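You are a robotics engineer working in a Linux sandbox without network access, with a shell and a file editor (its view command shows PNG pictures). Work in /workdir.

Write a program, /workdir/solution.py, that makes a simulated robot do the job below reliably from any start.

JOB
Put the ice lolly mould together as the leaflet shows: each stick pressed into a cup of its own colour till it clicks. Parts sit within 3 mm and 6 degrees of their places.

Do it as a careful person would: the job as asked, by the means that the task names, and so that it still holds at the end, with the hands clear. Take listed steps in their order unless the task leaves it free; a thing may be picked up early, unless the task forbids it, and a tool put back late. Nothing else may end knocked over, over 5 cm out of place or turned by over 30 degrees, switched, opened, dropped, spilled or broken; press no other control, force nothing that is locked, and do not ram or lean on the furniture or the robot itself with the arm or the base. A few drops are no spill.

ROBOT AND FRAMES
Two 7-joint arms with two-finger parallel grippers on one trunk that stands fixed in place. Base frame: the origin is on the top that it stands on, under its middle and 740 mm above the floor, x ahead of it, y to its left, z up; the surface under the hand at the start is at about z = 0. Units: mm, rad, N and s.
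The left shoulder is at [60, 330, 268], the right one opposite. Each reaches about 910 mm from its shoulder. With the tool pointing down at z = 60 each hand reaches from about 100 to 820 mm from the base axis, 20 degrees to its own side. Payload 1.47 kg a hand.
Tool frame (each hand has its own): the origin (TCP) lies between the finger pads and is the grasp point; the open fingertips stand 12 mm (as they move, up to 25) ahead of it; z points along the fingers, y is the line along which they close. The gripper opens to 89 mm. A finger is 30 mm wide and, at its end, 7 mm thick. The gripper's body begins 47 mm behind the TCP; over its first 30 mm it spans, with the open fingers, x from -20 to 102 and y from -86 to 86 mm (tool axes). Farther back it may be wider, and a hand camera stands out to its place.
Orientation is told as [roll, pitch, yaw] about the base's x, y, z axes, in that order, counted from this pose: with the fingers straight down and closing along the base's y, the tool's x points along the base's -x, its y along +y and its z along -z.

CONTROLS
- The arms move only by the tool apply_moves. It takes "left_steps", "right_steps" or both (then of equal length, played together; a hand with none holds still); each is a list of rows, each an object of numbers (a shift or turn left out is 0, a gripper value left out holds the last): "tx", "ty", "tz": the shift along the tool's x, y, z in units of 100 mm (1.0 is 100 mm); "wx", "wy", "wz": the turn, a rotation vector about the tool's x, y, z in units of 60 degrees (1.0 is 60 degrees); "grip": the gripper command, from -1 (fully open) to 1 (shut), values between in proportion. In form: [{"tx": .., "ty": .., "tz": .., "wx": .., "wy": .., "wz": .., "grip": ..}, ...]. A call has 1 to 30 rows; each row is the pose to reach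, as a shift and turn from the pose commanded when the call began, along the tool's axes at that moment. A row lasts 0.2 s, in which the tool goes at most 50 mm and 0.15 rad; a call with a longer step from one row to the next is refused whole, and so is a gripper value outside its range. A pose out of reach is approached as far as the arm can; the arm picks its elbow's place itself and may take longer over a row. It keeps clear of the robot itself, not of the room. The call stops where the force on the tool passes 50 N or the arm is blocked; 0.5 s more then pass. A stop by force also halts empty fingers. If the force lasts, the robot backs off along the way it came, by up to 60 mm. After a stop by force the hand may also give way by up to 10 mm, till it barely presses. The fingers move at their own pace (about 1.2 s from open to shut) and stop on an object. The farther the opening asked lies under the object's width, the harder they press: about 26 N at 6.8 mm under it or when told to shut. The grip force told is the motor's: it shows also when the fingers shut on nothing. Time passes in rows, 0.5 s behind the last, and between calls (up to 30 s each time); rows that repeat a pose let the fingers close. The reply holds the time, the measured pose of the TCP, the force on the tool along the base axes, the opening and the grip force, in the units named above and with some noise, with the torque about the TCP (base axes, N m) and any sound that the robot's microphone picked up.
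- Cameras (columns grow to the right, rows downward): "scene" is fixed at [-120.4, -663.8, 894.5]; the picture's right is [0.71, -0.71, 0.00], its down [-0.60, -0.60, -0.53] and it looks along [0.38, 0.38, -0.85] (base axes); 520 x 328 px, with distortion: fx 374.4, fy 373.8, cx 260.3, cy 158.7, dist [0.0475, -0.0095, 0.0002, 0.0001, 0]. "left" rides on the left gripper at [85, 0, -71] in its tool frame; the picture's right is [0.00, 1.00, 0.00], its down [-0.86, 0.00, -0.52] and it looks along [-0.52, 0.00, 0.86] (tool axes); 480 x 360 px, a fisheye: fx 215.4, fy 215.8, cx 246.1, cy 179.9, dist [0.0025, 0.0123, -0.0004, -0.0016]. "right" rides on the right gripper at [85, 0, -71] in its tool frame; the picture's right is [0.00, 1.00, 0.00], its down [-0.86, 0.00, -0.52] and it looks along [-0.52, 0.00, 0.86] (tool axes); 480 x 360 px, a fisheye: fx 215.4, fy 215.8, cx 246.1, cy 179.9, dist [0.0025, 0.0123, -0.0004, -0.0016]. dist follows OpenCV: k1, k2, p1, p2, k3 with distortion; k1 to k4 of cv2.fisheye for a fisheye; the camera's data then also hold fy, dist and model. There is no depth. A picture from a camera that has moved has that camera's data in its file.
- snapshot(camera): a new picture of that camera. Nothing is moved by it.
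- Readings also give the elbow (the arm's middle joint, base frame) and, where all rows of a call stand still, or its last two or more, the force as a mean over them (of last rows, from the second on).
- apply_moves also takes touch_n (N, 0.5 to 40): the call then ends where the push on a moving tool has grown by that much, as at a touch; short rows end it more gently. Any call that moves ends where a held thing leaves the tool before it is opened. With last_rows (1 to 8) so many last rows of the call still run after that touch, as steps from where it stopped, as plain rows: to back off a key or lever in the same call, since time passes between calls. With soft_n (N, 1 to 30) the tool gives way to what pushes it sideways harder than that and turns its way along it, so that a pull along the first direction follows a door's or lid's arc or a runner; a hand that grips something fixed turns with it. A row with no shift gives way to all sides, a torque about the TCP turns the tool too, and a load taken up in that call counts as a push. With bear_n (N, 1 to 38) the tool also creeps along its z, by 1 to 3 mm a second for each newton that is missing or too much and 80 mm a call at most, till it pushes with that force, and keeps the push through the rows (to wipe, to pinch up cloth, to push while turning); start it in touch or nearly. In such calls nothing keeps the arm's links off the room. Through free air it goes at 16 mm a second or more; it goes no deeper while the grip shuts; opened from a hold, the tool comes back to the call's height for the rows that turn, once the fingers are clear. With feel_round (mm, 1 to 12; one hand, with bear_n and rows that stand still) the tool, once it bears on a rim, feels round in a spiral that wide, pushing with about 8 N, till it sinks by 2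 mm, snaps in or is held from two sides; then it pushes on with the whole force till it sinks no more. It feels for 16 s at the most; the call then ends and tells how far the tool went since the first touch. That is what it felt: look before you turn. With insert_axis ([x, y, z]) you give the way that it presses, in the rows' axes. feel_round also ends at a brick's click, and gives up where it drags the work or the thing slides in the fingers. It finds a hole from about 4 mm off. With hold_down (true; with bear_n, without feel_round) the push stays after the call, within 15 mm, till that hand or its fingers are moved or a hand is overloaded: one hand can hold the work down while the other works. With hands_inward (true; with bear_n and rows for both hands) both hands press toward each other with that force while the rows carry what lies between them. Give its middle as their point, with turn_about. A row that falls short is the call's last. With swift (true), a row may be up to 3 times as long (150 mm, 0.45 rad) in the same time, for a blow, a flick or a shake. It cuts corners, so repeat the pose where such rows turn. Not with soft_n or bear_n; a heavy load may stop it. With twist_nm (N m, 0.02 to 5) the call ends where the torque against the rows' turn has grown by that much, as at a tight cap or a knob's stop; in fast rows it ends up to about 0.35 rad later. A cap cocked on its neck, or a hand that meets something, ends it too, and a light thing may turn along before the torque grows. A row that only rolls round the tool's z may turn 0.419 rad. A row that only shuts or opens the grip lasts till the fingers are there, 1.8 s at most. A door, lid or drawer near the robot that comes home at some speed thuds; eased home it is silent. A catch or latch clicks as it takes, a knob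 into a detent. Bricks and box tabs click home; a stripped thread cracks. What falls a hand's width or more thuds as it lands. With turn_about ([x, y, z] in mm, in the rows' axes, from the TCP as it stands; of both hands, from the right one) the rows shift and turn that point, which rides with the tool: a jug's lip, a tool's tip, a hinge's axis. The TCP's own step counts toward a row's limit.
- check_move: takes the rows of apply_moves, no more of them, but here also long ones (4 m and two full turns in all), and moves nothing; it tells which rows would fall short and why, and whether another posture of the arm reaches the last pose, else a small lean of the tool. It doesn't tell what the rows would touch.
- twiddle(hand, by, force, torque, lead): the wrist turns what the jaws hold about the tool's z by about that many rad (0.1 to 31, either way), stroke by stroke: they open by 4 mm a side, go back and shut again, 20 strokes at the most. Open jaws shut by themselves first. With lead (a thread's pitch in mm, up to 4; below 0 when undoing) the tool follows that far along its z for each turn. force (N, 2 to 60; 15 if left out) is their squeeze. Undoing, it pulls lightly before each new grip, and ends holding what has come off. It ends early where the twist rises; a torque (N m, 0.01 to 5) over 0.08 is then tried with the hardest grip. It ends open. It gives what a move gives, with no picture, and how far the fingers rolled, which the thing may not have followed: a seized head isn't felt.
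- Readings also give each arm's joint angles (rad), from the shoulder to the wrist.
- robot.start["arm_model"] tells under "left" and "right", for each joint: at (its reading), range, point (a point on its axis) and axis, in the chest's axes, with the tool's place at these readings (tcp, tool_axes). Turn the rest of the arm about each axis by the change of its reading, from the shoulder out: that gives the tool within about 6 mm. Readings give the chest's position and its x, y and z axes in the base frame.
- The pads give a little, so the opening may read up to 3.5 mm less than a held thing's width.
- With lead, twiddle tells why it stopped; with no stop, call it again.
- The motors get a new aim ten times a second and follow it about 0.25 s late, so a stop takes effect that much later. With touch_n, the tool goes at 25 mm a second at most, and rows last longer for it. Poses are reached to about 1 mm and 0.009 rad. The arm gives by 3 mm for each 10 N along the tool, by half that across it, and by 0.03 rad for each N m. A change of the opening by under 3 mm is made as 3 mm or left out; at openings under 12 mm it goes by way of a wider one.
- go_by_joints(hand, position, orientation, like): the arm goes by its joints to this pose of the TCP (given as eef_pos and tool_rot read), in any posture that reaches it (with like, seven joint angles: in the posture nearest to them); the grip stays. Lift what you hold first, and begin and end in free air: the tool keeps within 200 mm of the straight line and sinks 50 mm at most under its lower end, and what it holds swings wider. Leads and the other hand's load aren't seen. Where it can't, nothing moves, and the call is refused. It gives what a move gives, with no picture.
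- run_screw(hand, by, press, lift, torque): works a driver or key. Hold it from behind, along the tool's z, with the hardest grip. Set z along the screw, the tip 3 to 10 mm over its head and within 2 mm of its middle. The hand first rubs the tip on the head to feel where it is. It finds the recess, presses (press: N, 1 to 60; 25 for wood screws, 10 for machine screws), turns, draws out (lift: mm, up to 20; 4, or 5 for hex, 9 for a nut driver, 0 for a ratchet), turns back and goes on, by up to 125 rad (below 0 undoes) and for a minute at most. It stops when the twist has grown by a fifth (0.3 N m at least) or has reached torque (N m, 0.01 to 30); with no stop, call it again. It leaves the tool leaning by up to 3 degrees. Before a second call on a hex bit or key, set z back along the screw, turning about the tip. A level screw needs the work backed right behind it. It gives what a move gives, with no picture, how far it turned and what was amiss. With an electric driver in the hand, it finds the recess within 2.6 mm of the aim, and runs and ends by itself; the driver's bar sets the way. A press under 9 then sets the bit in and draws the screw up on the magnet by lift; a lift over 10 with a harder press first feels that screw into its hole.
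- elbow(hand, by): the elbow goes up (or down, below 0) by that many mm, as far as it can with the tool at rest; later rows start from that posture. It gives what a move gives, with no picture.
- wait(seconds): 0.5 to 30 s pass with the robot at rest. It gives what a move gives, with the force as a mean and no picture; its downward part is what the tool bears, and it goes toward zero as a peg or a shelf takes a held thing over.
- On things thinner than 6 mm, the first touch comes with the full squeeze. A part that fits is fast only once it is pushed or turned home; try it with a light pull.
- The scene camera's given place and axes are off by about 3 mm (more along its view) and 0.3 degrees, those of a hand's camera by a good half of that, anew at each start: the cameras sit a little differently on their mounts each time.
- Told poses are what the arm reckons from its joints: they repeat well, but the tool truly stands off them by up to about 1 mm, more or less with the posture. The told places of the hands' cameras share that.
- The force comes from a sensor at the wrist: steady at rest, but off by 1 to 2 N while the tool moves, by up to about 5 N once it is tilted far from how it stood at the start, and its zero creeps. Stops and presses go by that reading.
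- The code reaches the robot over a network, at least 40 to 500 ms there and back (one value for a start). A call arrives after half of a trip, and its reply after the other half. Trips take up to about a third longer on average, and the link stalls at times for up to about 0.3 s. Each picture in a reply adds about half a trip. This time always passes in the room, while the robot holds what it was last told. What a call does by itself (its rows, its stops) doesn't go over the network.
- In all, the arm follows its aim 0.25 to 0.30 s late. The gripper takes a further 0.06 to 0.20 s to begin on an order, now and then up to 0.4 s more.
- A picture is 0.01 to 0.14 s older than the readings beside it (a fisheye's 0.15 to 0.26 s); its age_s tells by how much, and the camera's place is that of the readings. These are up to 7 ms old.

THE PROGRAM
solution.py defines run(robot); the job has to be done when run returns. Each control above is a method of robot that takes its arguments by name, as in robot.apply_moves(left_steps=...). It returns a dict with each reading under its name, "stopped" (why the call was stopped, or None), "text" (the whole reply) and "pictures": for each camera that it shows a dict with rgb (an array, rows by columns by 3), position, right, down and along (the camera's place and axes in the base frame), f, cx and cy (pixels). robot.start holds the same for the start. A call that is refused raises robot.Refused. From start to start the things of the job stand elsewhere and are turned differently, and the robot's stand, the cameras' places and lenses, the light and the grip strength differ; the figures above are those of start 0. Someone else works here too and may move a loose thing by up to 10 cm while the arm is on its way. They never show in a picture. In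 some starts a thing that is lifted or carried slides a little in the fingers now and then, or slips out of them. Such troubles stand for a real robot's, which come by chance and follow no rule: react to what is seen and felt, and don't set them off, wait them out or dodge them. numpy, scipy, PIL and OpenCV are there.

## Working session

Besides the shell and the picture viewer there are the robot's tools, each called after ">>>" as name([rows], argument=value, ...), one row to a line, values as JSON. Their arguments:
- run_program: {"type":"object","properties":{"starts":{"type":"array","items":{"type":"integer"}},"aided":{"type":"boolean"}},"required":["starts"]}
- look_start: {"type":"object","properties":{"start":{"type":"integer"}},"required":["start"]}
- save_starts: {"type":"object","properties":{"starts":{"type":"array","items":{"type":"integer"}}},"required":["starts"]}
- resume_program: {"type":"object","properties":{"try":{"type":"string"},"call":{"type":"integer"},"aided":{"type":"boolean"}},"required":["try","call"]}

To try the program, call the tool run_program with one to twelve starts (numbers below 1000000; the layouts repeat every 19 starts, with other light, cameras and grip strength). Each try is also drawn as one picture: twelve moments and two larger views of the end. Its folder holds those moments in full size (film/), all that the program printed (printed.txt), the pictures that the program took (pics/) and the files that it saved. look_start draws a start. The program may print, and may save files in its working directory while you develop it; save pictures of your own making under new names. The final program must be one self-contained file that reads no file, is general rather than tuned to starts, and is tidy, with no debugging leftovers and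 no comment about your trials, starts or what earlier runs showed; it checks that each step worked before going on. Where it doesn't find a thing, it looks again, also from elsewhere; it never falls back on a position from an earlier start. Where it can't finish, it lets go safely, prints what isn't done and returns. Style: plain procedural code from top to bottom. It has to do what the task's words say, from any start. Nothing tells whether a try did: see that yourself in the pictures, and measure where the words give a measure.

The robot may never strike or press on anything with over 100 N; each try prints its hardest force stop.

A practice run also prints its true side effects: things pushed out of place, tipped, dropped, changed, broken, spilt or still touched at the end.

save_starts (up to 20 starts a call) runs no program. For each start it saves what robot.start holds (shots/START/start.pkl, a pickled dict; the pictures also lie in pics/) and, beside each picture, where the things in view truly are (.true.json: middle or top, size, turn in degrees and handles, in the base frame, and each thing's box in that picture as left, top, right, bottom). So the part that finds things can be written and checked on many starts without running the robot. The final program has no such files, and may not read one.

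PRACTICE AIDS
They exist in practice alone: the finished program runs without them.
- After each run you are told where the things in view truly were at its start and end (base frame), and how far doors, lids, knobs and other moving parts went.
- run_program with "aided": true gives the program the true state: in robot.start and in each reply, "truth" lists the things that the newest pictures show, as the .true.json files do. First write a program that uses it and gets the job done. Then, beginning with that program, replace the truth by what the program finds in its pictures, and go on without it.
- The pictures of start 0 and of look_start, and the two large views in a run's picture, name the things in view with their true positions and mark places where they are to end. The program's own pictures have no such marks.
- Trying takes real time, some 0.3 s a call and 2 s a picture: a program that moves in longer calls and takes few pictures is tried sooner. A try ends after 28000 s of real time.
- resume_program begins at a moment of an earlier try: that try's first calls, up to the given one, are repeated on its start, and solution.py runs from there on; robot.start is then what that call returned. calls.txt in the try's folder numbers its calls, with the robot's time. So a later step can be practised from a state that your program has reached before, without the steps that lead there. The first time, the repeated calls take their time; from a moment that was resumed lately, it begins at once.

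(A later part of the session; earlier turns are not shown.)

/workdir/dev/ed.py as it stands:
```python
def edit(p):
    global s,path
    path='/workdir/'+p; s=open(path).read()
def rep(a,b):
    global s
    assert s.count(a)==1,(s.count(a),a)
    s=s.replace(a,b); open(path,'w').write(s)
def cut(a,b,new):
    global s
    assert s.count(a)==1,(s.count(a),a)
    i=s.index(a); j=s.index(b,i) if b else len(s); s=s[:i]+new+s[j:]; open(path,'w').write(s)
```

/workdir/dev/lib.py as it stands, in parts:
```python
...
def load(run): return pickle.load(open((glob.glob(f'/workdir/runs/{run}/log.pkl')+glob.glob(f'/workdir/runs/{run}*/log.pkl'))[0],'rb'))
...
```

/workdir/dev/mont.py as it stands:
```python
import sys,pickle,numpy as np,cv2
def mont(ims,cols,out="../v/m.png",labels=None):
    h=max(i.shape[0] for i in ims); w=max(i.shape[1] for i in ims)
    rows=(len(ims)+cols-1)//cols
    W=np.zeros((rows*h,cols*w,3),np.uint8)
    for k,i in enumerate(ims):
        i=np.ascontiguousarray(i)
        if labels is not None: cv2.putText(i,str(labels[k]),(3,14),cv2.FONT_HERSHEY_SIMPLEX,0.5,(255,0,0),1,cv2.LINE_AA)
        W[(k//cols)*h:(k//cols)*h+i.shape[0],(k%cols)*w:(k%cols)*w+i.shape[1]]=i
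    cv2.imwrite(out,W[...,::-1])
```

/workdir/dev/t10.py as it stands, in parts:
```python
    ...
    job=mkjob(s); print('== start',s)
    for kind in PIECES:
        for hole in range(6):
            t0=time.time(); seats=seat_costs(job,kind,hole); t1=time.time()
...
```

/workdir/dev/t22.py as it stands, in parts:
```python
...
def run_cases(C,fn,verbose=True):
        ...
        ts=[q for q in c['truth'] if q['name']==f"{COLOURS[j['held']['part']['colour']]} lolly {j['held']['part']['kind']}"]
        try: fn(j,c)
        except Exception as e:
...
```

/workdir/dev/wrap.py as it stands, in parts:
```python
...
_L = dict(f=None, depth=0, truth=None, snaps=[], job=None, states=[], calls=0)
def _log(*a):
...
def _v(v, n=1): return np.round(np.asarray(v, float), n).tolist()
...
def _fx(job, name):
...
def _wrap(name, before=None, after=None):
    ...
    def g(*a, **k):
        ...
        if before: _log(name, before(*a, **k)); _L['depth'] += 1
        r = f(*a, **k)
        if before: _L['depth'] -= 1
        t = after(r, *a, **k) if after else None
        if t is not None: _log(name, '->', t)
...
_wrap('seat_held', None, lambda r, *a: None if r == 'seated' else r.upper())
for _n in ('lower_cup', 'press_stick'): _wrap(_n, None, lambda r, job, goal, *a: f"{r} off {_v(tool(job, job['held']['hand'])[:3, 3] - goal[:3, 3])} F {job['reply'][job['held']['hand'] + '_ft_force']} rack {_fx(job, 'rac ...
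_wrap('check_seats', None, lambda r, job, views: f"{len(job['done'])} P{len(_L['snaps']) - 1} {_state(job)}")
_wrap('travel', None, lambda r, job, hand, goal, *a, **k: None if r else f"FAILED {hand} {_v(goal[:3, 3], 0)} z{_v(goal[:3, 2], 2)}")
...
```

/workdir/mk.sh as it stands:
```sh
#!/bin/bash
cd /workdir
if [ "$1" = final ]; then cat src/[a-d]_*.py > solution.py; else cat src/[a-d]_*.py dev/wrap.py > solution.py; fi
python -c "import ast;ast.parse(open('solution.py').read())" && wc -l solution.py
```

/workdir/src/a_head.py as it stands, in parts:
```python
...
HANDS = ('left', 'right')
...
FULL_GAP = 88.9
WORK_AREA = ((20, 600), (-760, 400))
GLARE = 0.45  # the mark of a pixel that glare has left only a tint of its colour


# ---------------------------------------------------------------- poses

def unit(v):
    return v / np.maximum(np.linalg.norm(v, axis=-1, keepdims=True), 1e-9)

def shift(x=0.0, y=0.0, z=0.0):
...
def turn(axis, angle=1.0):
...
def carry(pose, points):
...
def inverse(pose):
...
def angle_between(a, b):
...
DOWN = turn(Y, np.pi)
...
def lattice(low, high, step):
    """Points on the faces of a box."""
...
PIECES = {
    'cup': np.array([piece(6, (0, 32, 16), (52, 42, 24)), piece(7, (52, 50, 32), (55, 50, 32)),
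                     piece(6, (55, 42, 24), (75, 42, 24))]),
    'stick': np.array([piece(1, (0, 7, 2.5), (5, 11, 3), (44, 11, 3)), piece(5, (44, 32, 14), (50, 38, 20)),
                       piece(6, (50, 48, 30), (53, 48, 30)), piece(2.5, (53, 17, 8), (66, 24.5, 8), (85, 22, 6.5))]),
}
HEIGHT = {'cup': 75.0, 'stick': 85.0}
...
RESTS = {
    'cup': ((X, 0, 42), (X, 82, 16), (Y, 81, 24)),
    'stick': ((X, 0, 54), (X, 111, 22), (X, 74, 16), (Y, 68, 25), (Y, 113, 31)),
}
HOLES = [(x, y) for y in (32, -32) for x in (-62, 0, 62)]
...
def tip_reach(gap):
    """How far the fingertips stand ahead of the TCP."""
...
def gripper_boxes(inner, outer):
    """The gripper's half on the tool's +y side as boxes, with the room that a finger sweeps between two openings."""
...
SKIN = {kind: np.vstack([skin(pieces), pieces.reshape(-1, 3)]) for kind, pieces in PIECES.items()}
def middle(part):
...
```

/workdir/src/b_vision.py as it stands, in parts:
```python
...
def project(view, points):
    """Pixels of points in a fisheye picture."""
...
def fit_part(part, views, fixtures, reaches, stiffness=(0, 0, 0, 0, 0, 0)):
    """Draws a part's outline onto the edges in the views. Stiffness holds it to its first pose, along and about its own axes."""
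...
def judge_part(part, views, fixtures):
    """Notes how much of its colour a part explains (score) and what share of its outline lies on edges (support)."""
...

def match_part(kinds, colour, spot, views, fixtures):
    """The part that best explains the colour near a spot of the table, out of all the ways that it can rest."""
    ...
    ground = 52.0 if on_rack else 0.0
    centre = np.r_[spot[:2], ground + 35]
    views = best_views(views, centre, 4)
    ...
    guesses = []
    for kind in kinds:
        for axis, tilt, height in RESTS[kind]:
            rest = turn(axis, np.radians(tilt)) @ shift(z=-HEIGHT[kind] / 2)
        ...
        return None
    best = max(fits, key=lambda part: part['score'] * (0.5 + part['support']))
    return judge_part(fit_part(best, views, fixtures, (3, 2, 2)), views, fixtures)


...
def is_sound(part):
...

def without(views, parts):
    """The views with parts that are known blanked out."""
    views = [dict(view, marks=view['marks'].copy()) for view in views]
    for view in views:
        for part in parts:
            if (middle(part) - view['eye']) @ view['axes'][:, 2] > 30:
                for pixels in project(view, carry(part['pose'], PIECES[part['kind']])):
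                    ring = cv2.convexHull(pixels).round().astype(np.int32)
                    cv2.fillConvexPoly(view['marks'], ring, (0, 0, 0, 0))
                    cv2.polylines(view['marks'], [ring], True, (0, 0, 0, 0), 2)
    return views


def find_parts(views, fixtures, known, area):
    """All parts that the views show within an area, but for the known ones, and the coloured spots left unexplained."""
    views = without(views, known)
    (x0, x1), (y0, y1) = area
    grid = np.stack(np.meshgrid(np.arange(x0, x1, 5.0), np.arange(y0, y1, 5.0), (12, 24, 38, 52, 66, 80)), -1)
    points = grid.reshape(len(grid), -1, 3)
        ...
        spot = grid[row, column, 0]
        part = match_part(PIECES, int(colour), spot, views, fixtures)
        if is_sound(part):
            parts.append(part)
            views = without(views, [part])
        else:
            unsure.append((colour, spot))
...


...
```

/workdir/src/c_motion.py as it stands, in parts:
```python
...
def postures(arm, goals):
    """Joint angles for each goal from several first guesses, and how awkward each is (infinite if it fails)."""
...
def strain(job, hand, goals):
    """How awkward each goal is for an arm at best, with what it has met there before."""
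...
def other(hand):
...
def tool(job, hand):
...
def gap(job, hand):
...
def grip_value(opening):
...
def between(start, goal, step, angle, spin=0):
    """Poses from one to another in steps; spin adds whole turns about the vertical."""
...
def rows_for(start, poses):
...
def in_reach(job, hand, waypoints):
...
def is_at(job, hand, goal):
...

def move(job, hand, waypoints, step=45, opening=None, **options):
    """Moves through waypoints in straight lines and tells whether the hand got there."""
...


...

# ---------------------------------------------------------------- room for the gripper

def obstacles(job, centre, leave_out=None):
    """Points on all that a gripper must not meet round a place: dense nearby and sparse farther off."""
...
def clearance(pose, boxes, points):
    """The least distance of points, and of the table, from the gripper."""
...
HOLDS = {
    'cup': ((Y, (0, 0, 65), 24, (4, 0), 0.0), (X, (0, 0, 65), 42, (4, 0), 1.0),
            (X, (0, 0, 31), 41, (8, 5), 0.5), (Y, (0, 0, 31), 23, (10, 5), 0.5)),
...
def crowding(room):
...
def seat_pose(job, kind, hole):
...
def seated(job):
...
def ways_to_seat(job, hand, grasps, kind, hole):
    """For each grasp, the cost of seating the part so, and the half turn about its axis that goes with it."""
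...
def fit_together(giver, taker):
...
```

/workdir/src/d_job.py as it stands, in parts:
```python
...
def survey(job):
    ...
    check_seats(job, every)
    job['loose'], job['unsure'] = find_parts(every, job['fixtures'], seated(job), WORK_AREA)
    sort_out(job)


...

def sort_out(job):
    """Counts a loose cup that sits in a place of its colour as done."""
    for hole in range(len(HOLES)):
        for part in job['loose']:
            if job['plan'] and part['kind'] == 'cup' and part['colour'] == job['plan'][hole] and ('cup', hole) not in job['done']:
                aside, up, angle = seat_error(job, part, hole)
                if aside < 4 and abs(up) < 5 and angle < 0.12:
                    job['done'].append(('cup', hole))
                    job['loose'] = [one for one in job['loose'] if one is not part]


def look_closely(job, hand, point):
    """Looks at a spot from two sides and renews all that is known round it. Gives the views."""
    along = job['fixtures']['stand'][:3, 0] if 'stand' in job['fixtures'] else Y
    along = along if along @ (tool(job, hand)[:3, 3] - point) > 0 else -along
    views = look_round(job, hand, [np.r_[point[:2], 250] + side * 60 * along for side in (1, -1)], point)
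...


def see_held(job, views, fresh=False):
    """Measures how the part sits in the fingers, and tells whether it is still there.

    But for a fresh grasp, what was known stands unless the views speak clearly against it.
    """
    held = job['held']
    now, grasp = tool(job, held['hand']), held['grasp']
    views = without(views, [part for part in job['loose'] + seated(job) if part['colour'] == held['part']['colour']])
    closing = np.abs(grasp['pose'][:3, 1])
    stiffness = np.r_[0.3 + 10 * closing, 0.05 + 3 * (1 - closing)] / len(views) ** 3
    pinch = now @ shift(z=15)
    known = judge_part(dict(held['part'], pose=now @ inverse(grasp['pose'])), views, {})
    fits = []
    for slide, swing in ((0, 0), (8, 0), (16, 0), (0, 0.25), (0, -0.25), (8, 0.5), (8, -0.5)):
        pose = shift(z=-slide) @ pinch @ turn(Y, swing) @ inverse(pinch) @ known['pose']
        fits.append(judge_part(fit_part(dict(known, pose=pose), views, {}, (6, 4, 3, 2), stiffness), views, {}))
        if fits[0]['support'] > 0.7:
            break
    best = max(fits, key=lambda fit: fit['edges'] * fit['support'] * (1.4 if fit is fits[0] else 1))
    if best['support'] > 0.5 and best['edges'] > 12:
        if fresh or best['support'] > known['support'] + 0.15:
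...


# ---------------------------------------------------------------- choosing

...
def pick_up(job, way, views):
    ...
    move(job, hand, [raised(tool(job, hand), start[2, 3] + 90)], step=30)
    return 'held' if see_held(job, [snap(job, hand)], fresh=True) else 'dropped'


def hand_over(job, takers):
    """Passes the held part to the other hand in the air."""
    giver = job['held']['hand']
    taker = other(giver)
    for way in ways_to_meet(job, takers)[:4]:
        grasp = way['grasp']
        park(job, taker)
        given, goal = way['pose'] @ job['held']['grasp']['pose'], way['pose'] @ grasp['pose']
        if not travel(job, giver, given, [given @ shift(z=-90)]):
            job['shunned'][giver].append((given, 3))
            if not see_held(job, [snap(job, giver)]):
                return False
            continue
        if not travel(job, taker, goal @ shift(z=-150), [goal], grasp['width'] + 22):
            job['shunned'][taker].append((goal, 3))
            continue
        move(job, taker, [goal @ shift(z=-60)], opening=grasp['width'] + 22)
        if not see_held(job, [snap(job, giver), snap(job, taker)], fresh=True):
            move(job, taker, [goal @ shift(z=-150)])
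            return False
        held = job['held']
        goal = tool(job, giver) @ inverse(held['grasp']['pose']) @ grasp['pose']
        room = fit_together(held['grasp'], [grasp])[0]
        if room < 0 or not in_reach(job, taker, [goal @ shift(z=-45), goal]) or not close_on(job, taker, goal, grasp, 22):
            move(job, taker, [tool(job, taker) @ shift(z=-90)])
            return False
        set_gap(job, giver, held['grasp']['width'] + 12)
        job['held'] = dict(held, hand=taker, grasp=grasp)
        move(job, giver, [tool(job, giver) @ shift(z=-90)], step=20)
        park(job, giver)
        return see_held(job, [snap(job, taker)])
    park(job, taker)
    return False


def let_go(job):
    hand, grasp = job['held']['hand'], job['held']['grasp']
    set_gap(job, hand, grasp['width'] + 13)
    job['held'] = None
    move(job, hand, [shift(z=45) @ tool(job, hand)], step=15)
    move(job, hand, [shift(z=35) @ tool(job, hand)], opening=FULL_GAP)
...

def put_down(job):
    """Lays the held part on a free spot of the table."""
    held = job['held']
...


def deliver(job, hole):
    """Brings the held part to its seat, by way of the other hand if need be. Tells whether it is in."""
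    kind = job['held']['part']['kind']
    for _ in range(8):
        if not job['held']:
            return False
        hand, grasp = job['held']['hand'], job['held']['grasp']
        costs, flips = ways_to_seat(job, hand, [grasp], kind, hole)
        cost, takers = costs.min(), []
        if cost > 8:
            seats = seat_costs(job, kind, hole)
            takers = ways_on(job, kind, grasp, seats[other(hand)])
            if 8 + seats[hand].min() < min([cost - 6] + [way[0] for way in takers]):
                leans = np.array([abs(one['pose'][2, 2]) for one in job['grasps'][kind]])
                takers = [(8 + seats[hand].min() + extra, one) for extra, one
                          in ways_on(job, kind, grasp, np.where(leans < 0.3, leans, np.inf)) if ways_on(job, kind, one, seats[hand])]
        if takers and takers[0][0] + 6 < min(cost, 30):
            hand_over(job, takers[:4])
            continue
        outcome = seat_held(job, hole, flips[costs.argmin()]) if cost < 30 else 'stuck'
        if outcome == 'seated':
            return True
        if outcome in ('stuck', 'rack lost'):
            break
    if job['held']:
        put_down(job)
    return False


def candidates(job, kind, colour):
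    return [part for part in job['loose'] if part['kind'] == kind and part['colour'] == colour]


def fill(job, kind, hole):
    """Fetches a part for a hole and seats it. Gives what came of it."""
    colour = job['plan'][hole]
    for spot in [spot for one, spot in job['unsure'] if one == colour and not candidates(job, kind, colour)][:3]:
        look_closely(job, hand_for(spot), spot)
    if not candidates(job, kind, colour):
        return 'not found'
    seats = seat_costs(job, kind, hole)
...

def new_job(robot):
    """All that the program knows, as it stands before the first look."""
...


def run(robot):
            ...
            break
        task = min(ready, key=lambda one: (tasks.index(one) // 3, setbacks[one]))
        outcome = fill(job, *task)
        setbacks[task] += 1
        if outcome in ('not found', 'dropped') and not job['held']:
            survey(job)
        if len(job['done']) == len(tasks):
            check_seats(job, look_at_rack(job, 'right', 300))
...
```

View /workdir/v/m.png

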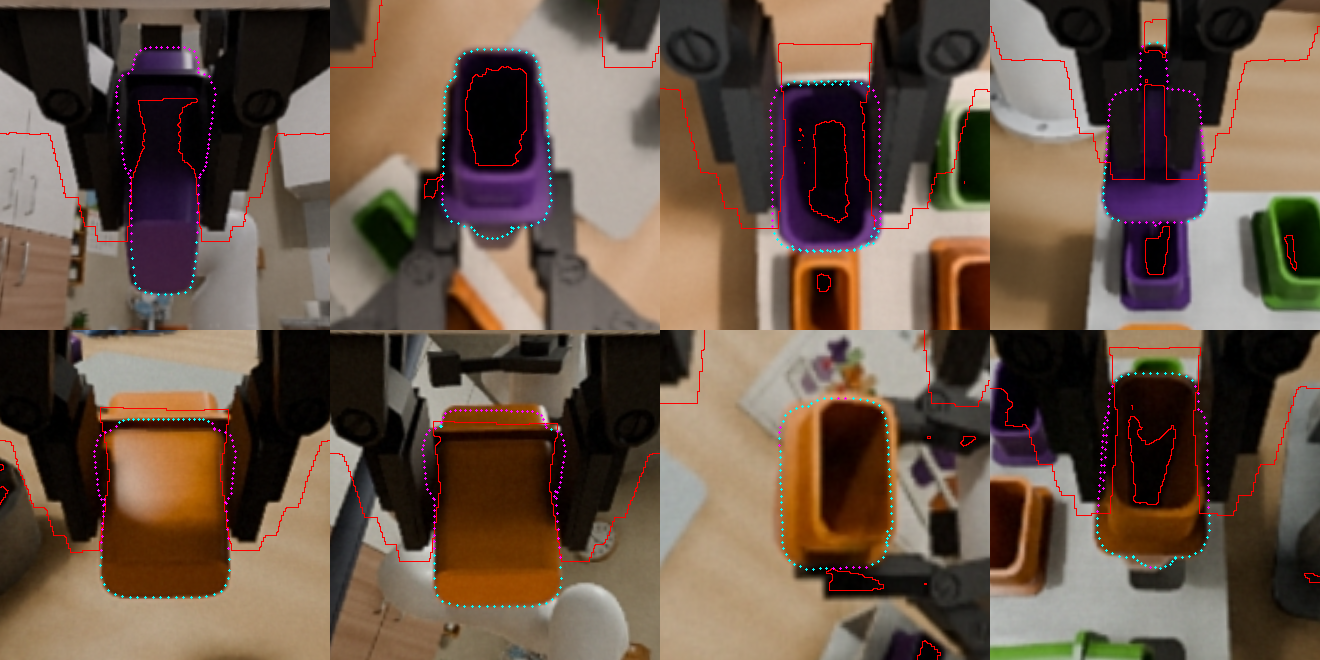

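```bash
cd /workdir/dev; cat > t24.py <<'E'
from t22 import *
C=pickle.load(open('/tmp/C.pkl','rb'))
def make(K,Kf):
  def see(job,c):
    views=c['views']; fresh=c['new'] or len(views)==2
    held = job['held']
    if gap(job,held['hand'])<1: job['held']=None; return
    now, grasp = tool(job, held['hand']), held['grasp']
    views = without(views, [part for part in job['loose'] + seated(job) if part['colour'] == held['part']['colour']])
    known, pinch = now @ inverse(grasp['pose']), now @ shift(z=15)
    closing, level = np.abs(grasp['pose'][:3, 1]), 1 - known[2, :3] ** 2
    k=Kf if fresh else K
    firm = np.r_[0.2 + k[0] * level + k[1] * closing, k[2] + k[3] * (1 - closing)]/len(views)**k[4]
    def fit(pose,st): return judge_part(fit_part(dict(held['part'], pose=pose), views, {}, (6, 4, 3, 2), st), views, {})
    fits=[fit(shift(z=-s)@known,firm) for s in (0,7,14)]
    best = max(fits, key=lambda fit: fit['edges'] * fit['support'] * (1.3 if fit is fits[0] else 1))
    if best['support']<0.55:
        loose=np.r_[0.3 + 3 * closing, 0.1,0.1,0.1]
        fits=[best]+[fit(pinch@turn(a,t)@inverse(pinch)@known,loose) for a in (X,Y,Z) for t in (-0.45,-0.2,0.2,0.45)]
        best = max(fits, key=lambda fit: fit['edges'] * fit['support'] * (1.6 if fit is fits[0] else 1))
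    if best['support'] > 0.45 and best['edges'] > 10:
        held['grasp'] = dict(grasp, pose=inverse(best['pose']) @ now)
  return see
if __name__=='__main__':
  for K,Kf in (((10,10,10,0,2),(2,10,1,2,2)),((30,10,30,0,2),(2,10,3,0,1)),((30,10,30,0,2),(5,5,10,0,1)),((30,10,30,0,2),(1,5,3,-2,2)),((100,10,100,0,2),(2,3,3,0,2))):
    print(K,Kf); run_cases(C,make(K,Kf),False)
E
time python t24.py
```

```text
(10, 10, 10, 0, 2) (2, 10, 1, 2, 2)
hover 66 median [0.71 1.26 0.64 0.5 ] 90% [1.81 2.39 3.02 1.41]
two 24 median [0.71 0.41 0.58 0.52] 90% [1.42 0.98 3.39 2.05]
other 92 median [0.72 0.57 0.52 0.36] 90% [1.69 1.69 1.7  0.98]
(30, 10, 30, 0, 2) (2, 10, 3, 0, 1)
hover 66 median [0.66 1.2  0.7  0.44] 90% [1.82 2.16 2.73 1.31]
two 24 median [0.66 0.36 0.55 0.49] 90% [1.26 0.93 1.59 1.33]
other 92 median [0.72 0.61 0.54 0.38] 90% [1.7  1.77 1.63 1.03]
(30, 10, 30, 0, 2) (5, 5, 10, 0, 1)
hover 66 median [0.75 1.02 0.63 0.3 ] 90% [1.93 2.4  2.4  1.33]
two 24 median [0.67 0.39 0.45 0.46] 90% [1.25 0.84 1.33 0.99]
other 92 median [0.71 0.55 0.59 0.32] 90% [1.66 1.78 1.68 0.89]
(30, 10, 30, 0, 2) (1, 5, 3, -2, 2)
hover 66 median [0.82 1.11 0.68 0.72] 90% [1.8  2.11 3.43 1.62]
two 24 median [0.71 0.4  0.61 0.55] 90% [1.41 0.94 2.1  1.92]
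other 92 median [0.79 0.63 0.57 0.51] 90% [1.8  1.66 1.45 1.27]
(100, 10, 100, 0, 2) (2, 3, 3, 0, 2)
hover 66 median [0.84 1.02 0.66 0.34] 90% [2.19 2.05 3.45 1.07]
two 24 median [0.72 0.4  0.57 0.53] 90% [1.37 0.9  2.17 1.5 ]
other 92 median [0.75 0.59 0.54 0.29] 90% [1.67 1.7  1.67 0.86]
real	0m16.229s
user	0m15.830s
sys	0m0.568s
```

```bash
cd /workdir/dev; cat > t25.py <<'E'
from t24 import *
for K,Kf,v in (((10,10,30,0,2),(5,5,20,0,1),0),((10,10,20,0,2),(3,5,10,0,1),0),((10,5,30,0,1),(5,5,10,0,1),1)):
    print(K,Kf); run_cases(C,make(K,Kf),v)
E
time python t25.py
```

```text
(10, 10, 30, 0, 2) (5, 5, 20, 0, 1)
hover 66 median [0.79 0.92 0.67 0.3 ] 90% [1.94 2.33 3.34 0.62]
two 24 median [0.63 0.4  0.39 0.42] 90% [1.28 0.81 2.04 1.17]
other 92 median [0.72 0.55 0.62 0.33] 90% [1.65 1.72 1.71 0.79]
(10, 10, 20, 0, 2) (3, 5, 10, 0, 1)
hover 66 median [0.82 1.   0.64 0.28] 90% [1.87 2.3  3.42 0.71]
two 24 median [0.63 0.36 0.45 0.46] 90% [1.29 0.81 1.34 0.96]
other 92 median [0.72 0.51 0.6  0.33] 90% [1.67 1.7  1.71 0.77]
(10, 5, 30, 0, 1) (5, 5, 10, 0, 1)
008_start1 S34 cup w24 z[-0.  0. -1.] p[-0. -0. 58.] new [-0.2 -2.3  2.8] tilt 1 true 1 dy -0
008_start1 S46 cup w24 z[ 0.7  -0.   -0.71] p[ 2. -0. 68.] hover [ 0.1 -1.5  2.3] tilt 1 true 5 dy -2
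008_start1 S47 cup w24 z[ 0.71 -0.   -0.71] p[ 1. -0. 67.] hover [ 1.2 -0.8  4.8] tilt 2 true 8 dy -0
008_start1 S48 cup w24 z[ 0.71 -0.   -0.7 ] p[-0. -0. 68.] hover [ 1.1 -0.8  4.1] tilt 1 true 7 dy -0
012_start2 S46 stick w8 z[ 0. -0. -1.] p[-0.  0. 62.] hover [-0.8 -0.3 -3.3] tilt 5 true 5 dy 0
012_start2 S66 stick w11 z[ 0.01 -0.48  0.88] p[ 0. -8. 26.] 2 [-0.2 -0.5 -0.7] tilt 76 true 80 dy -0
012_start7 S4 cup w24 z[-0.01 -0.01 -1.  ] p[-0. -0. 70.] hover [ 2.9 20.4 27.2] tilt 0 true 47 dy 0
012_start7 S69 stick w8 z[ 0.  0. -1.] p[ 0.  0. 57.] hover [-2.9 -0.  -2.1] tilt 1 true 4 dy 0
012_start7 S82 stick w11 z[ 0.   -0.86  0.5 ] p[ 0. -7. 26.] 2 [ 0.3  1.1 -0.8] tilt 63 true 67 dy -0
012_start16 S54 stick w8 z[ 0.02  0.   -1.  ] p[-2.  1. 58.] hover [ 0.4 -2.1 -3. ] tilt 3 true 2 dy -6
hover 66 median [0.74 1.1  0.62 0.29] 90% [1.93 2.35 2.4  1.33]
two 24 median [0.67 0.39 0.45 0.46] 90% [1.26 0.82 1.33 0.99]
other 92 median [0.72 0.55 0.59 0.32] 90% [1.66 1.78 1.68 0.89]
real	0m10.899s
user	0m10.530s
sys	0m0.556s
```

```bash
cd /workdir; rm -rf src_v2; cp -r src src_v2; cd dev; cat > ch1.py <<'E'
from ed import *
import ed
edit('src/a_head.py')
rep("""WORK_AREA = ((20, 600), (-760, 400))
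""","""WORK_AREA = ((20, 600), (-760, 400))
WHOLE_TOP = ((-100, 700), (-760, 620))
""")
rep("""

# ---------------------------------------------------------------- poses
""","""

class Dropped(Exception):
    \"\"\"The part that was held has left the fingers.\"\"\"


# ---------------------------------------------------------------- poses
""")

edit('src/c_motion.py')
cut("def move(job","# ---------------------------------------------------------------- room for the gripper",'''def act(job, control, **arguments):
    """Runs one of the robot's controls and notes the reply. Raises Dropped if the held part is gone after it."""
    job['reply'] = getattr(job['robot'], control)(**arguments)
    stopped = job['reply']['stopped']
    if job['held'] and stopped and 'left the tool' in stopped:
        job['reply'] = dict(job['robot'].wait(seconds=1), stopped=stopped)
    if job['held'] and gap(job, job['held']['hand']) < 1:
        job['held'] = None
        raise Dropped


def move(job, hand, waypoints, step=45, opening=None, **options):
    """Moves through waypoints in straight lines and tells whether the hand got there."""
    start = tool(job, hand)
    poses = [pose for a, b in zip([start] + waypoints, waypoints) for pose in between(a, b, step, 0.14)]
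    for first in range(0, len(poses), 21):
        rows = rows_for(poses[first - 1] if first else start, poses[first:first + 21])
        if opening is not None:
            rows = [dict(row, grip=grip_value(opening)) for row in rows]
        act(job, 'apply_moves', **{hand + '_steps': rows}, **options)
        if job['reply']['stopped'] or not is_at(job, hand, poses[first + len(rows) - 1]):
            return False
    return True


def set_gap(job, hand, opening):
    act(job, 'apply_moves', **{hand + '_steps': [dict(grip=grip_value(opening))]})


def swing(job, hand, goal, like):
    """Goes to a goal by the joints, in a posture like the given one. Tells whether the hand got there."""
    try:
        act(job, 'go_by_joints', hand=hand, position=goal[:3, 3].tolist(), like=like.tolist(),
            orientation=Rotation.from_matrix((goal @ DOWN)[:3, :3]).as_euler('xyz').tolist())
    except job['robot'].Refused:
        return False
    return is_at(job, hand, goal)


def raised(pose, height):
    return shift(z=max(0.0, height - pose[2, 3])) @ pose


def from_shoulders(job, pose):
    """The level ways from the two shoulders to a pose."""
    return [(pose[:3, 3] - arm['shoulder']) * (1, 1, 0) for arm in job['arms'].values()]


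def outside(job, pose, radius):
    """A pose moved out till it is at least so far from the nearer shoulder."""
    way = min(from_shoulders(job, pose), key=np.linalg.norm)
    return shift(*unit(way) * max(0.0, radius - np.linalg.norm(way))) @ pose


def safe_height(job, hand, poses):
    """How high the TCP must be for the gripper and what it holds to pass over all things, turned as in any of the poses."""
    top = max([100] + [carry(part['pose'], PIECES[part['kind']])[..., 2].max() for part in job['loose'] + seated(job)])
    points = np.vstack([lattice(low, high, 200) * (1, side, 1) for low, high in gripper_boxes(0, FULL_GAP) for side in (1, -1)])
    lowest = [(points @ pose[2, :3]).min() - 45 for pose in poses]
    if job['held'] and job['held']['hand'] == hand:
        points = carry(inverse(job['held']['grasp']['pose']), SKIN[job['held']['part']['kind']])
        lowest += [(points @ pose[2, :3]).min() - 22 for pose in poses]
    return top - min(lowest)


def travel(job, hand, goal, then=(), opening=None):
    """Goes up, over the things and down to a goal, in a posture from which the poses in 'then' can be reached too."""
    start, then = tool(job, hand), list(then)
    yaw = Rotation.from_matrix(goal[:3, :3] @ start[:3, :3].T).as_rotvec()[2]
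    room = min(230, *np.linalg.norm(from_shoulders(job, start) + from_shoulders(job, goal), axis=1))
    for spin, radius in ((0, room), (0, 290), (-np.sign(yaw), room), (-np.sign(yaw), 290)):
        height = safe_height(job, hand, between(start, goal, 88, 0.41, spin))
        up, over = raised(start, height), raised(goal, height)
        way = [start, up] + [outside(job, pose, radius) for pose in [up] + between(up, over, 88, 0.41, spin)] + [over, goal]
        way = [pose for last, pose in zip(way, way[1:]) if not np.allclose(last, pose, atol=0.001)] or [goal]
        if in_reach(job, hand, way + then):
            return move(job, hand, way, opening=opening)
    joints, costs = postures(job['arms'][hand], np.array(([goal] + then)[-1:]))
    likes = []
    for like in joints[0][np.argsort(costs[0])[:np.isfinite(costs).sum()]]:
        if all(np.abs(like - one).max() > 1 for one in likes):
            likes.append(like)
    for like in likes[:3]:
        up, over = (raised(pose, safe_height(job, hand, [pose])) for pose in (tool(job, hand), goal))
        move(job, hand, [up, outside(job, up, 290), raised(outside(job, up, 290), 280)], opening=opening)
        way = [outside(job, over, 290), over, goal]
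        if swing(job, hand, raised(way[0], 280), like) and in_reach(job, hand, way + then):
            return move(job, hand, way, opening=opening)
    return False


def park(job, hand):
    """Takes a hand out of the other's way, with its elbow up and back."""
    now = tool(job, hand)
    place = np.array([250, 470, 280] if hand == 'left' else [410, -640, 290])
    if np.linalg.norm(now[:3, 3] - place) < 30:
        return
    goals = np.array([shift(*place) @ turn(Z, yaw) @ DOWN for yaw in np.radians(np.arange(0, 360, 30))])
    joints, costs = postures(job['arms'][hand], goals)
    for i in np.argsort(costs.min(1) + [0.3 * angle_between(now, goal) for goal in goals])[:3]:
        if travel(job, hand, goals[i]):
            like = joints[i, costs[i].argmin()]
            if np.abs(like - job['reply'][hand + '_joint angles'])[1:6].max() > 0.8:
                swing(job, hand, goals[i], like)
            return


''')
rep("""(Y, (0, 0, 65), 24, (4, 0), 0.0), (X, (0, 0, 65), 42, (4, 0), 1.0),""","""(Y, (0, 0, 65), 24, (7, 4, 0), 0.0), (X, (0, 0, 65), 42, (7, 4, 0), 1.0),""")

edit('src/b_vision.py')
cut("def match_part(","    centre = np.r_[spot",'''def is_over(fixtures, name, point):
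    return name in fixtures and (np.abs(carry(inverse(fixtures[name]), point)[:2]) < (105, 67)).all()


def match_part(colour, spot, ground, views, fixtures):
    """The part that best explains the colour near a spot, out of all the ways that it can rest on a ground that high."""
''')
rep("    for kind in kinds:\n        for axis, tilt, height in RESTS[kind]:","    for kind in PIECES:\n        for axis, tilt, height in RESTS[kind]:")
cut("def without(","def find_parts(",'''def without(views, parts):
    """The views with parts that are known blanked out, but for what lies on them in another colour."""
    views = [dict(view, marks=view['marks'].copy()) for view in views]
    for view in views:
        for part in parts:
            if (middle(part) - view['eye']) @ view['axes'][:, 2] > 30:
                mask = np.zeros(view['marks'].shape[:2], np.uint8)
                for pixels in project(view, carry(part['pose'], PIECES[part['kind']])):
                    ring = cv2.convexHull(pixels).round().astype(np.int32)
                    cv2.fillConvexPoly(mask, ring, 1)
                    cv2.polylines(mask, [ring], True, 1, 2)
                marks = view['marks'][mask > 0]
                marks[:, part['colour']] = 0
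                view['marks'][mask > 0] = marks * (marks[:, :3].max(1, keepdims=True) > 0.8)
    return views


''')
rep("""        part = match_part(PIECES, int(colour), spot, views, fixtures)
        if is_sound(part):
            parts.append(part)
            views = without(views, [part])
""","""        matches = []
        for ground in (52, 78, 0) if is_over(fixtures, 'rack', spot) else (0, 52) if is_over(fixtures, 'stand', spot) else (0,):
            if all(part['support'] < 0.6 for part in matches):
                matches += filter(is_sound, [match_part(int(colour), spot, ground, views, fixtures)])
        if matches:
            parts.append(max(matches, key=merit))
            views = without(views, parts[-1:])
""")
rep("""    best = max(fits, key=lambda part: part['score'] * (0.5 + part['support']))
    return judge_part(fit_part(best, views, fixtures, (3, 2, 2)), views, fixtures)
""","""    return judge_part(fit_part(max(fits, key=merit), views, fixtures, (3, 2, 2)), views, fixtures)


def merit(part):
    return part['score'] * (0.5 + part['support'])
""")
rep("(12, 24, 38, 52, 66, 80)), -1)","(12, 24, 38, 52, 66, 80, 96)), -1)")

edit('src/d_job.py')
rep("""    job['loose'], job['unsure'] = find_parts(every, job['fixtures'], seated(job), WORK_AREA)
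""","""    job['loose'] = []
    for area in (WORK_AREA, WHOLE_TOP)[:job['surveys']]:
        if len(job['loose'] + job['done']) < 2 * len(HOLES):
            found, job['unsure'] = find_parts(every, job['fixtures'], seated(job) + job['loose'], area)
            job['loose'] += found
""")
cut("def sort_out(","def look_closely(",'''def sort_out(job):
    """Counts a loose cup that sits in a hole of its colour as done, and leaves a stick in a cup of its colour to be pressed home."""
    for hole, colour in enumerate(job['plan'] or ()):
        for part in job['loose']:
            aside, up, angle = seat_error(job, part, hole)
            if part['colour'] != colour or (('cup', hole) in job['done']) == (part['kind'] == 'cup'):
                continue
            if part['kind'] == 'cup' and aside < 4 and abs(up) < 6 and angle < 0.14:
                job['done'].append(('cup', hole))
            elif part['kind'] == 'cup' or aside > 7 or up > 25 or angle > 0.3:
                continue
            job['loose'] = [one for one in job['loose'] if one is not part]


''')
cut("def see_held(","# ---------------------------------------------------------------- choosing",'''def see_held(job, views, fresh=False):
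    """Measures how the part sits in the fingers. But for a fresh grasp, it is first expected to have slid down at most."""
    held = job['held']
    now, grasp = tool(job, held['hand']), held['grasp']
    views = without(views, [part for part in job['loose'] + seated(job) if part['colour'] == held['part']['colour']])
    known, pinch = now @ inverse(grasp['pose']), now @ shift(z=15)
    closing, level = np.abs(grasp['pose'][:3, 1]), 1 - known[2, :3] ** 2
    firm = np.r_[0.2 + (5 if fresh else 10) * level + 5 * closing, np.full(3, 10 if fresh else 30)] / len(views)
    slid = [shift(z=-slide) @ known for slide in (0, 7, 14)]
    swung = [pinch @ turn(axis, angle) @ inverse(pinch) @ known for axis in (X, Y, Z) for angle in (-0.45, -0.2, 0.2, 0.45)]
    fits = []
    for poses, stiffness, bonus in ((slid, firm, 1.3), (swung, np.r_[0.3 + 3 * closing, 0.1, 0.1, 0.1], 1.6)):
        if not fits or fits[0]['support'] < 0.55:
            fits += [judge_part(fit_part(dict(held['part'], pose=pose), views, {}, (6, 4, 3, 2), stiffness), views, {}) for pose in poses]
            fits = [max(fits, key=lambda fit: fit['edges'] * fit['support'] * (bonus if fit is fits[0] else 1))]
    if fits[0]['support'] > 0.45 and fits[0]['edges'] > 10:
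        held['grasp'] = dict(grasp, pose=inverse(fits[0]['pose']) @ now)


''')
rep("""    return 'held' if see_held(job, [snap(job, hand)], fresh=True) else 'dropped'
""","""    see_held(job, [snap(job, hand)], fresh=True)
    return 'held'
""")
cut("def hand_over(","def put_down(",'''def hand_over(job, takers):
    """Passes the held part to the other hand in the air. Tells whether that worked."""
    held = job['held']
    giver, taker = held['hand'], other(held['hand'])
    for way in ways_to_meet(job, takers)[:4]:
        grasp = way['grasp']
        park(job, taker)
        given, goal = way['pose'] @ held['grasp']['pose'], way['pose'] @ grasp['pose']
        if not travel(job, giver, given, [given @ shift(z=-90)]):
            job['shunned'][giver].append((given, 3))
            continue
        if not travel(job, taker, goal @ shift(z=-150), [goal], grasp['width'] + 22):
            job['shunned'][taker].append((goal, 3))
            continue
        move(job, taker, [goal @ shift(z=-60)], opening=grasp['width'] + 22)
        see_held(job, [snap(job, giver), snap(job, taker)], fresh=True)
        goal = tool(job, giver) @ inverse(held['grasp']['pose']) @ grasp['pose']
        room = fit_together(held['grasp'], [grasp])[0]
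        if room < 0 or not in_reach(job, taker, [goal @ shift(z=-45), goal]) or not close_on(job, taker, goal, grasp, 22):
            move(job, taker, [tool(job, taker) @ shift(z=-90)])
            return False
        pose = tool(job, giver) @ inverse(held['grasp']['pose'])
        set_gap(job, giver, held['grasp']['width'] + 12)
        job['held'] = dict(held, hand=taker, grasp=dict(grasp, pose=inverse(pose) @ tool(job, taker)))
        move(job, giver, [tool(job, giver) @ shift(z=-90)], step=20)
        see_held(job, [snap(job, giver), snap(job, taker)], fresh=True)
        park(job, giver)
        return True
    park(job, taker)
    return False


def let_go(job):
    hand, grasp = job['held']['hand'], job['held']['grasp']
    job['held'] = None
    set_gap(job, hand, grasp['width'] + 13)
    move(job, hand, [shift(z=45) @ tool(job, hand)], step=15)
    move(job, hand, [shift(z=35) @ tool(job, hand)], opening=FULL_GAP)


def height_over(job, hand, goal):
    return tool(job, hand)[2, 3] - goal[2, 3]


def lower_cup(job, seat):
    """Lowers the held cup into its hole and lets go. Leans it a little to each side if its foot rests on the rim."""
    hand, band = job['held']['hand'], shift(z=65)
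    for lean in ((0, 0, 0), (0.07, 0, 0), (-0.07, 0, 0), (0, 0.08, 0), (0, -0.08, 0)):
        goal = seat @ band @ turn(lean) @ inverse(band) @ job['held']['grasp']['pose']
        move(job, hand, [shift(z=66) @ goal])
        if move(job, hand, [shift(z=11) @ goal], step=5, touch_n=6):
            move(job, hand, [shift(z=-5) @ goal], step=3, touch_n=4)
        if height_over(job, hand, goal) < 12:
            let_go(job)
            return 'seated'
        move(job, hand, [raised(tool(job, hand), goal[2, 3] + 66)], step=15)
    return 'stuck'


def clicked(job):
    return 'snap' in str(job['reply'].get('heard'))


def push(job, hand):
    """Pushes down on what the hand touches, harder if need be, and eases off again. Tells whether it clicked."""
    for force in (24, 36):
        if not clicked(job):
            down = -Z @ tool(job, hand)[:3, :3]
            act(job, 'apply_moves', **{hand + '_steps': [{}] * 6}, bear_n=force, insert_axis=down.tolist())
    heard = clicked(job)
    move(job, hand, [shift(z=0.3 * max(0.0, job['reply'][hand + '_ft_force'][2])) @ tool(job, hand)])
    return heard


def press_stick(job, seat):
    """Presses the held stick into its cup and lets go. Tries a little to each side if its plug rests on the rim."""
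    hand, grasp = job['held']['hand'], job['held']['grasp']
    goal = seat @ grasp['pose']
    move(job, hand, [shift(z=62) @ goal])
    move(job, hand, [shift(z=28) @ goal], step=5, touch_n=6)
    if height_over(job, hand, goal) > 38:
        move(job, hand, [raised(tool(job, hand), goal[2, 3] + 62)], step=15)
        return 'stuck'
    heard = False
    for offset in ((0, 0), (3, 0), (-3, 0), (0, 2.5), (0, -2.5)):
        aim = seat @ shift(*offset) @ grasp['pose']
        if any(offset):
            move(job, hand, [shift(z=8) @ tool(job, hand), shift(z=15) @ aim], step=4)
        move(job, hand, [shift(z=-5) @ aim], step=3, touch_n=18)
        heard = push(job, hand)
        if heard or height_over(job, hand, goal) < 1:
            break
    let_go(job)
    return 'seated' if heard else 'left in the cup'


def press_home(job, hole):
    """Feels with shut fingers for a stick that stands in a cup, and presses it down. Tells whether one is home there."""
    top = seat_pose(job, 'stick', hole) @ shift(z=HEIGHT['stick'] + tip_reach(0))
    goals = np.array([top @ turn(Z, yaw) @ DOWN for yaw in np.radians(np.arange(0, 360, 30))])
    points, boxes = obstacles(job, top[:3, 3]), gripper_boxes(0, 0)
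    room = [crowding(clearance(shift(z=-4) @ goal, boxes, points)) for goal in goals]
    ways = sorted((cost, hand, i) for hand in HANDS for i, cost in enumerate(strain(job, hand, goals) + room) if np.isfinite(cost))
    for _, hand, i in ways[:4]:
        park(job, other(hand))
        if travel(job, hand, shift(z=45) @ goals[i], [goals[i]], opening=0):
            set_gap(job, hand, 0)
            move(job, hand, [shift(z=-5) @ goals[i]], step=3, touch_n=4)
            felt = job['reply']['stopped'] and height_over(job, hand, goals[i]) > -3
            home = felt and (push(job, hand) or abs(height_over(job, hand, goals[i])) < 2.5)
            move(job, hand, [shift(z=45) @ tool(job, hand)], step=15)
            return home
    return False


def seat_held(job, hole, flip):
    """Carries the held part over its seat, measures both and puts it in. Gives what came of it."""
    held = job['held']
    hand, kind = held['hand'], held['part']['kind']
    hover = shift(z=70 if kind == 'cup' else 62)
    park(job, other(hand))
    goal = seat_pose(job, kind, hole) @ flip @ held['grasp']['pose']
    if np.linalg.norm((hover @ goal - tool(job, hand))[:3, 3]) > 15 or angle_between(goal, tool(job, hand)) > 0.2:
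        if not travel(job, hand, hover @ goal, [goal]):
            job['shunned'][hand].append((goal, 30))
            return 'out of reach'
    view = snap(job, hand)
    part = dict(held['part'], pose=tool(job, hand) @ inverse(held['grasp']['pose']))
    if not follow_fixture(job, 'rack', without([view], [part]), 0.42):
        return 'moved' if look_at_rack(job, hand, 350) else 'rack lost'
    see_held(job, [view])
    seat = seat_pose(job, kind, hole) @ flip
    goal = seat @ held['grasp']['pose']
    if np.linalg.norm((hover @ goal - tool(job, hand))[:3, 3]) > 15 or angle_between(goal, tool(job, hand)) > 0.2:
        return 'moved'
    return lower_cup(job, seat) if kind == 'cup' else press_stick(job, seat)


''')
rep('''    """Lays the held part on a free spot of the table."""''','''    """Lays the held part on a free spot of the table and gives that spot."""''')
cut("def deliver(","def new_job(",'''def deliver(job, hole):
    """Brings the held part to its seat, by way of the other hand if need be. Gives what came of it."""
    kind, outcomes = job['held']['part']['kind'], []
    while len(outcomes) < 9 and outcomes.count('stuck') < 2 and 'rack lost' not in outcomes:
        hand, grasp = job['held']['hand'], job['held']['grasp']
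        costs, flips = ways_to_seat(job, hand, [grasp], kind, hole)
        cost, takers = costs.min(), []
        if cost > 8:
            seats = seat_costs(job, kind, hole)
            takers = ways_on(job, kind, grasp, seats[other(hand)])
            if 8 + seats[hand].min() < min([cost - 6] + [way[0] for way in takers]):
                leans = np.array([abs(one['pose'][2, 2]) for one in job['grasps'][kind]])
                takers = [(8 + seats[hand].min() + extra, one) for extra, one
                          in ways_on(job, kind, grasp, np.where(leans < 0.3, leans, np.inf)) if ways_on(job, kind, one, seats[hand])]
        if takers and takers[0][0] + 6 < min(cost, 30):
            outcomes.append(hand_over(job, takers[:4]))
        else:
            outcomes.append(seat_held(job, hole, flips[costs.argmin()]) if cost < 30 else 'stuck')
        if not job['held']:
            return outcomes[-1]
    put_down(job)
    return 'put down'


def candidates(job, kind, colour):
    return [part for part in job['loose'] if part['kind'] == kind and part['colour'] == colour]


def on_rack(job, parts):
    return [part for part in parts if is_over(job['fixtures'], 'rack', middle(part))]


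def fill(job, kind, hole):
    """Fetches a part for a hole and seats it. Gives what came of it."""
    colour = job['plan'][hole]
    wanted = job['plan'].count(colour) - sum(part['kind'] == kind and part['colour'] == colour for part in seated(job))
    if kind == 'stick' and len(candidates(job, kind, colour)) < wanted and press_home(job, hole):
        return 'seated'
    for spot in [spot for one, spot in job['unsure'] if one == colour][:3]:
        if len(candidates(job, kind, colour)) < wanted:
            look_closely(job, hand_for(spot), spot)
    if (kind, hole) in job['done']:
        return 'seated'
    parts = on_rack(job, candidates(job, kind, colour)) or candidates(job, kind, colour)
    if not parts:
        return 'not found'
    seats = seat_costs(dict(job, loose=[one for one in job['loose'] if all(one is not part for part in parts)]), kind, hole)
    way = best_way(job, parts, seats)
    spot = middle(way['part'] if way else parts[0])
    views = look_closely(job, way['hand'] if way else hand_for(spot), spot)
    parts = [part for part in candidates(job, kind, colour) if np.linalg.norm((middle(part) - spot)[:2]) < 60]
    if not parts or (kind, hole) in job['done']:
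        return 'moved'
    for _ in range(5):
        way = best_way(job, parts, seats)
        outcome = pick_up(job, way, views) if way else 'blocked'
        if outcome != 'out of reach':
            break
    return deliver(job, hole) if outcome == 'held' else outcome


''')
rep("""        task = min(ready, key=lambda one: (tasks.index(one) // 3, setbacks[one]))
        outcome = fill(job, *task)
        setbacks[task] += 1
        if outcome in ('not found', 'dropped') and not job['held']:
            survey(job)
""","""        task = min(ready, key=lambda one: (not on_rack(job, candidates(job, one[0], job['plan'][one[1]])),
                                           tasks.index(one) // 3, setbacks[one]))
        try:
            outcome = fill(job, *task)
        except Dropped:
            outcome = 'dropped'
        setbacks[task] += 1
        if outcome == 'seated' and task not in job['done']:
            job['done'].append(task)
        if outcome in ('not found', 'dropped', 'put down') and not job['held']:
            survey(job)
""")

edit('dev/wrap.py')
rep("""        r = f(*a, **k)
        if before: _L['depth'] -= 1
""","""        try: r = f(*a, **k)
        except Dropped:
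            if name == 'fill': _log('fill -> DROPPED')
            raise
        finally:
            if before: _L['depth'] -= 1
""")
cut("for _n in ('lower_cup', 'press_stick')","_wrap('check_seats'","""for _n in ('lower_cup', 'press_stick', 'press_home'): _wrap(_n, None, lambda r, job, *a: f"{r} rack {_fx(job, 'rack')}")
_hov = height_over
def height_over(job, hand, goal):
    _log('off', _v(tool(job, hand)[:3, 3] - goal[:3, 3]), 'F', job['reply'][hand + '_ft_force']); return _hov(job, hand, goal)
""")
E
python ch1.py && cd .. && ./mk.sh && cd dev && sed -i 's/^        try: fn(j,c)/        if gap(j,j["held"]["hand"])<1: g=None; continue\n        try: fn(j,c)/' t22.py && python - <<'E'
from t22 import *
C=pickle.load(open('/tmp/C.pkl','rb'))
run_cases(C,lambda j,c: see_held(j,c['views'],fresh=c['new'] or len(c['views'])==2),False)
E
cat t18.py t4.py
```

```text
1606 solution.py
hover 66 median [0.74 1.1  0.62 0.29] 90% [1.93 2.35 2.4  1.33]
two 24 median [0.67 0.39 0.45 0.46] 90% [1.26 0.82 1.33 0.99]
other 92 median [0.72 0.55 0.59 0.32] 90% [1.66 1.78 1.68 0.89]
from t16 import *
def show(V,T):
    t=[t for t in T if 'stick board' in t['name']][0]; t0=time.time()
    p,s=find_fixture(STAND_EDGES,V,area_round(np.mean([v['eye'] for v in V],0),330)); print((p[:2,3]-t['centre'][:2]).round(1),round(w180(yaw_of(p)-t['yaw']),1),round(s,2),'t%.1f'%(time.time()-t0),end=' | ')
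for run in ('008_start1','008_start2'):
    r=rec(run); V=[vw(r,i) for i in range(6)]; T=sum((r['snaps'][i]['truth'] for i in range(6)),[]); show(V,T); show(V[3:],T); print()
MM=pickle.load(open('/tmp/mounts.pkl','rb'))
for s in (2,4,5,8,9,12,13,16,17,18):
    L=load(f'007_start{s}'); V=[remount(v,MM[s][v['cam']]) for v in views_of(L) if v['tag']=='survey']; T=truth_of(L); show(V,T); show([v for v in V if v['cam']=='right'],T); print(s)
r=rec('008_start1')
for S,P,c in ((50,83,(335,-388,54)),(56,91,(329,-459,54)),(71,110,(247,-452,54)),(64,101,(242,-524,54)),(80,121,(242,-524,54)),(41,66,(325,200,20))):
    j=jobof(r,S); p=min(j['loose'],key=lambda p:np.linalg.norm(middle(p)-c)); v=vw(r,P); vs=[vw(r,P-1),vw(r,P-2)]
    out=[]
    for d in ((0,0),(10,0),(0,10),(0,20),(30,0)):
        q=judge_part(fit_part(dict(p,pose=shift(*d)@p['pose']),[v],j['fixtures'],(3,2,2),(3,)*6),[v],j['fixtures']); out.append(f"{q['support']:.2f}/{q['score']:.0f}")
    q=fit_part(p,vs+[v],j['fixtures'],(3,2,2)); print(P,out,terr(q,r['snaps'][P]['truth']),round(judge_part(q,[v],j['fixtures'])['support'],2))
j=jobof(r,58); print([ (p['kind'],middle(p).round(),round(p['support'],2)) for p in find_parts([vw(r,92),vw(r,93)],j['fixtures'],seated(j),area_round((334,-387),60))[0]])
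r=rec('008_start2'); j=jobof(r,62); t0=time.time(); seats=seat_costs(j,'stick',4); t1=time.time(); w=best_way(j,candidates(j,'stick',0),seats); print(t1-t0,time.time()-t1, w and (w['cost'],w['hand'],gs(w['grasp']),w['spare'],angle_between(w['aim'],w['grasp']['pose'])))
from lib import *
from mont import mont
def cmp(p,T):
    c=middle(p); name=COLOURS[p['colour']]+' lolly '+p['kind']
    ts=[t for t in T if t['name']==name]; t=min(ts,key=lambda t:np.linalg.norm(c-t['centre']))
    tilt=np.degrees(np.arccos(p['pose'][2,2])); d=c-t['centre']; dy=w180(yaw_of(p['pose'])-t['yaw'])
    bad=np.linalg.norm(d)>6 or abs(tilt-t['tilt'])>8 or (abs(dy)>8 and t['tilt'] not in (68,81))
    return bad,f"{name:20s} {t['centre']} tilt {t['tilt']:3d} d {np.round(d,1)} dtilt {tilt-t['tilt']:.0f} dyaw {dy:.0f} score {p['score']:.0f} sup {p['support']:.2f}"
if __name__=='__main__':
  ims=[]
  for s in [int(a) for a in sys.argv[1:]] or (2,4,5,8,9,12,13,16,17,18):
    L=load(f'007_start{s}'); MM=pickle.load(open('/tmp/mounts.pkl','rb')); V=[remount(v,MM[s][v['cam']]) for v in views_of(L)]; T=truth_of(L)
    sv=[v for v in V if v['tag']=='survey']
    fix=dict(rack=find_fixture(RACK_EDGES,sv,((150,430),(-380,60)))[0],stand=find_fixture(STAND_EDGES,sv,((130,430),(-600,-200)))[0],leaflet=read_leaflet(sv)[0])
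    t0=time.time(); parts=find_parts(sv,fix,[],((60,520),(-680,330)))[0]
    print('start',s,len(parts),'t %.1f'%(time.time()-t0),'min sup %.2f score %.0f'%(min(p['support'] for p in parts),min(p['score'] for p in parts)))
    for p in parts:
        bad,txt=cmp(p,T)
        if bad or len(sys.argv)>1: print('  ','BAD' if bad else '   ',txt)
    for t in T:
        if t['name'].endswith(('cup','stick')) and min(np.linalg.norm(middle(p)-t['centre']) for p in parts)>15: print('   MISSED',t['name'],t['centre'],t['tilt'])
    ims+=[draw(v,parts,fix)[::-1,::-1] for v in sv]
    pickle.dump((fix,parts),open(f'/tmp/sv{s}.pkl','wb'))
  if len(sys.argv)>1: mont([ims[i] for i in (0,1,4,5)],2,'../v/m.png')
```

```bash
cd /workdir/dev; ls /tmp/mounts.pkl && time python t4.py 2>&1 | tail -30
```

```text
/tmp/mounts.pkl
start 2 12 t 7.9 min sup 0.50 score 776
start 4 12 t 7.1 min sup 0.51 score 546
   BAD orange lolly stick   [267.0, -420.0, 26.0] tilt 111 d [ 0.8 -0.1 -7. ] dtilt 1 dyaw 2 score 1183 sup 0.60
   BAD green lolly stick    [359.0, -369.0, 22.0] tilt 114 d [ 3.3  1.6 -7.6] dtilt 2 dyaw -1 score 1056 sup 0.51
start 5 12 t 6.2 min sup 0.66 score 696
start 8 12 t 6.3 min sup 0.66 score 643
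start 9 12 t 6.8 min sup 0.60 score 291
start 12 12 t 6.3 min sup 0.59 score 471
start 13 12 t 6.3 min sup 0.49 score 459
start 16 12 t 7.2 min sup 0.48 score 342
start 17 12 t 5.9 min sup 0.61 score 492
start 18 12 t 7.0 min sup 0.53 score 750
real	1m40.825s
user	1m41.774s
sys	0m1.438s
```

```bash
cd /workdir; ./mk.sh
```

```text
1606 solution.py
```

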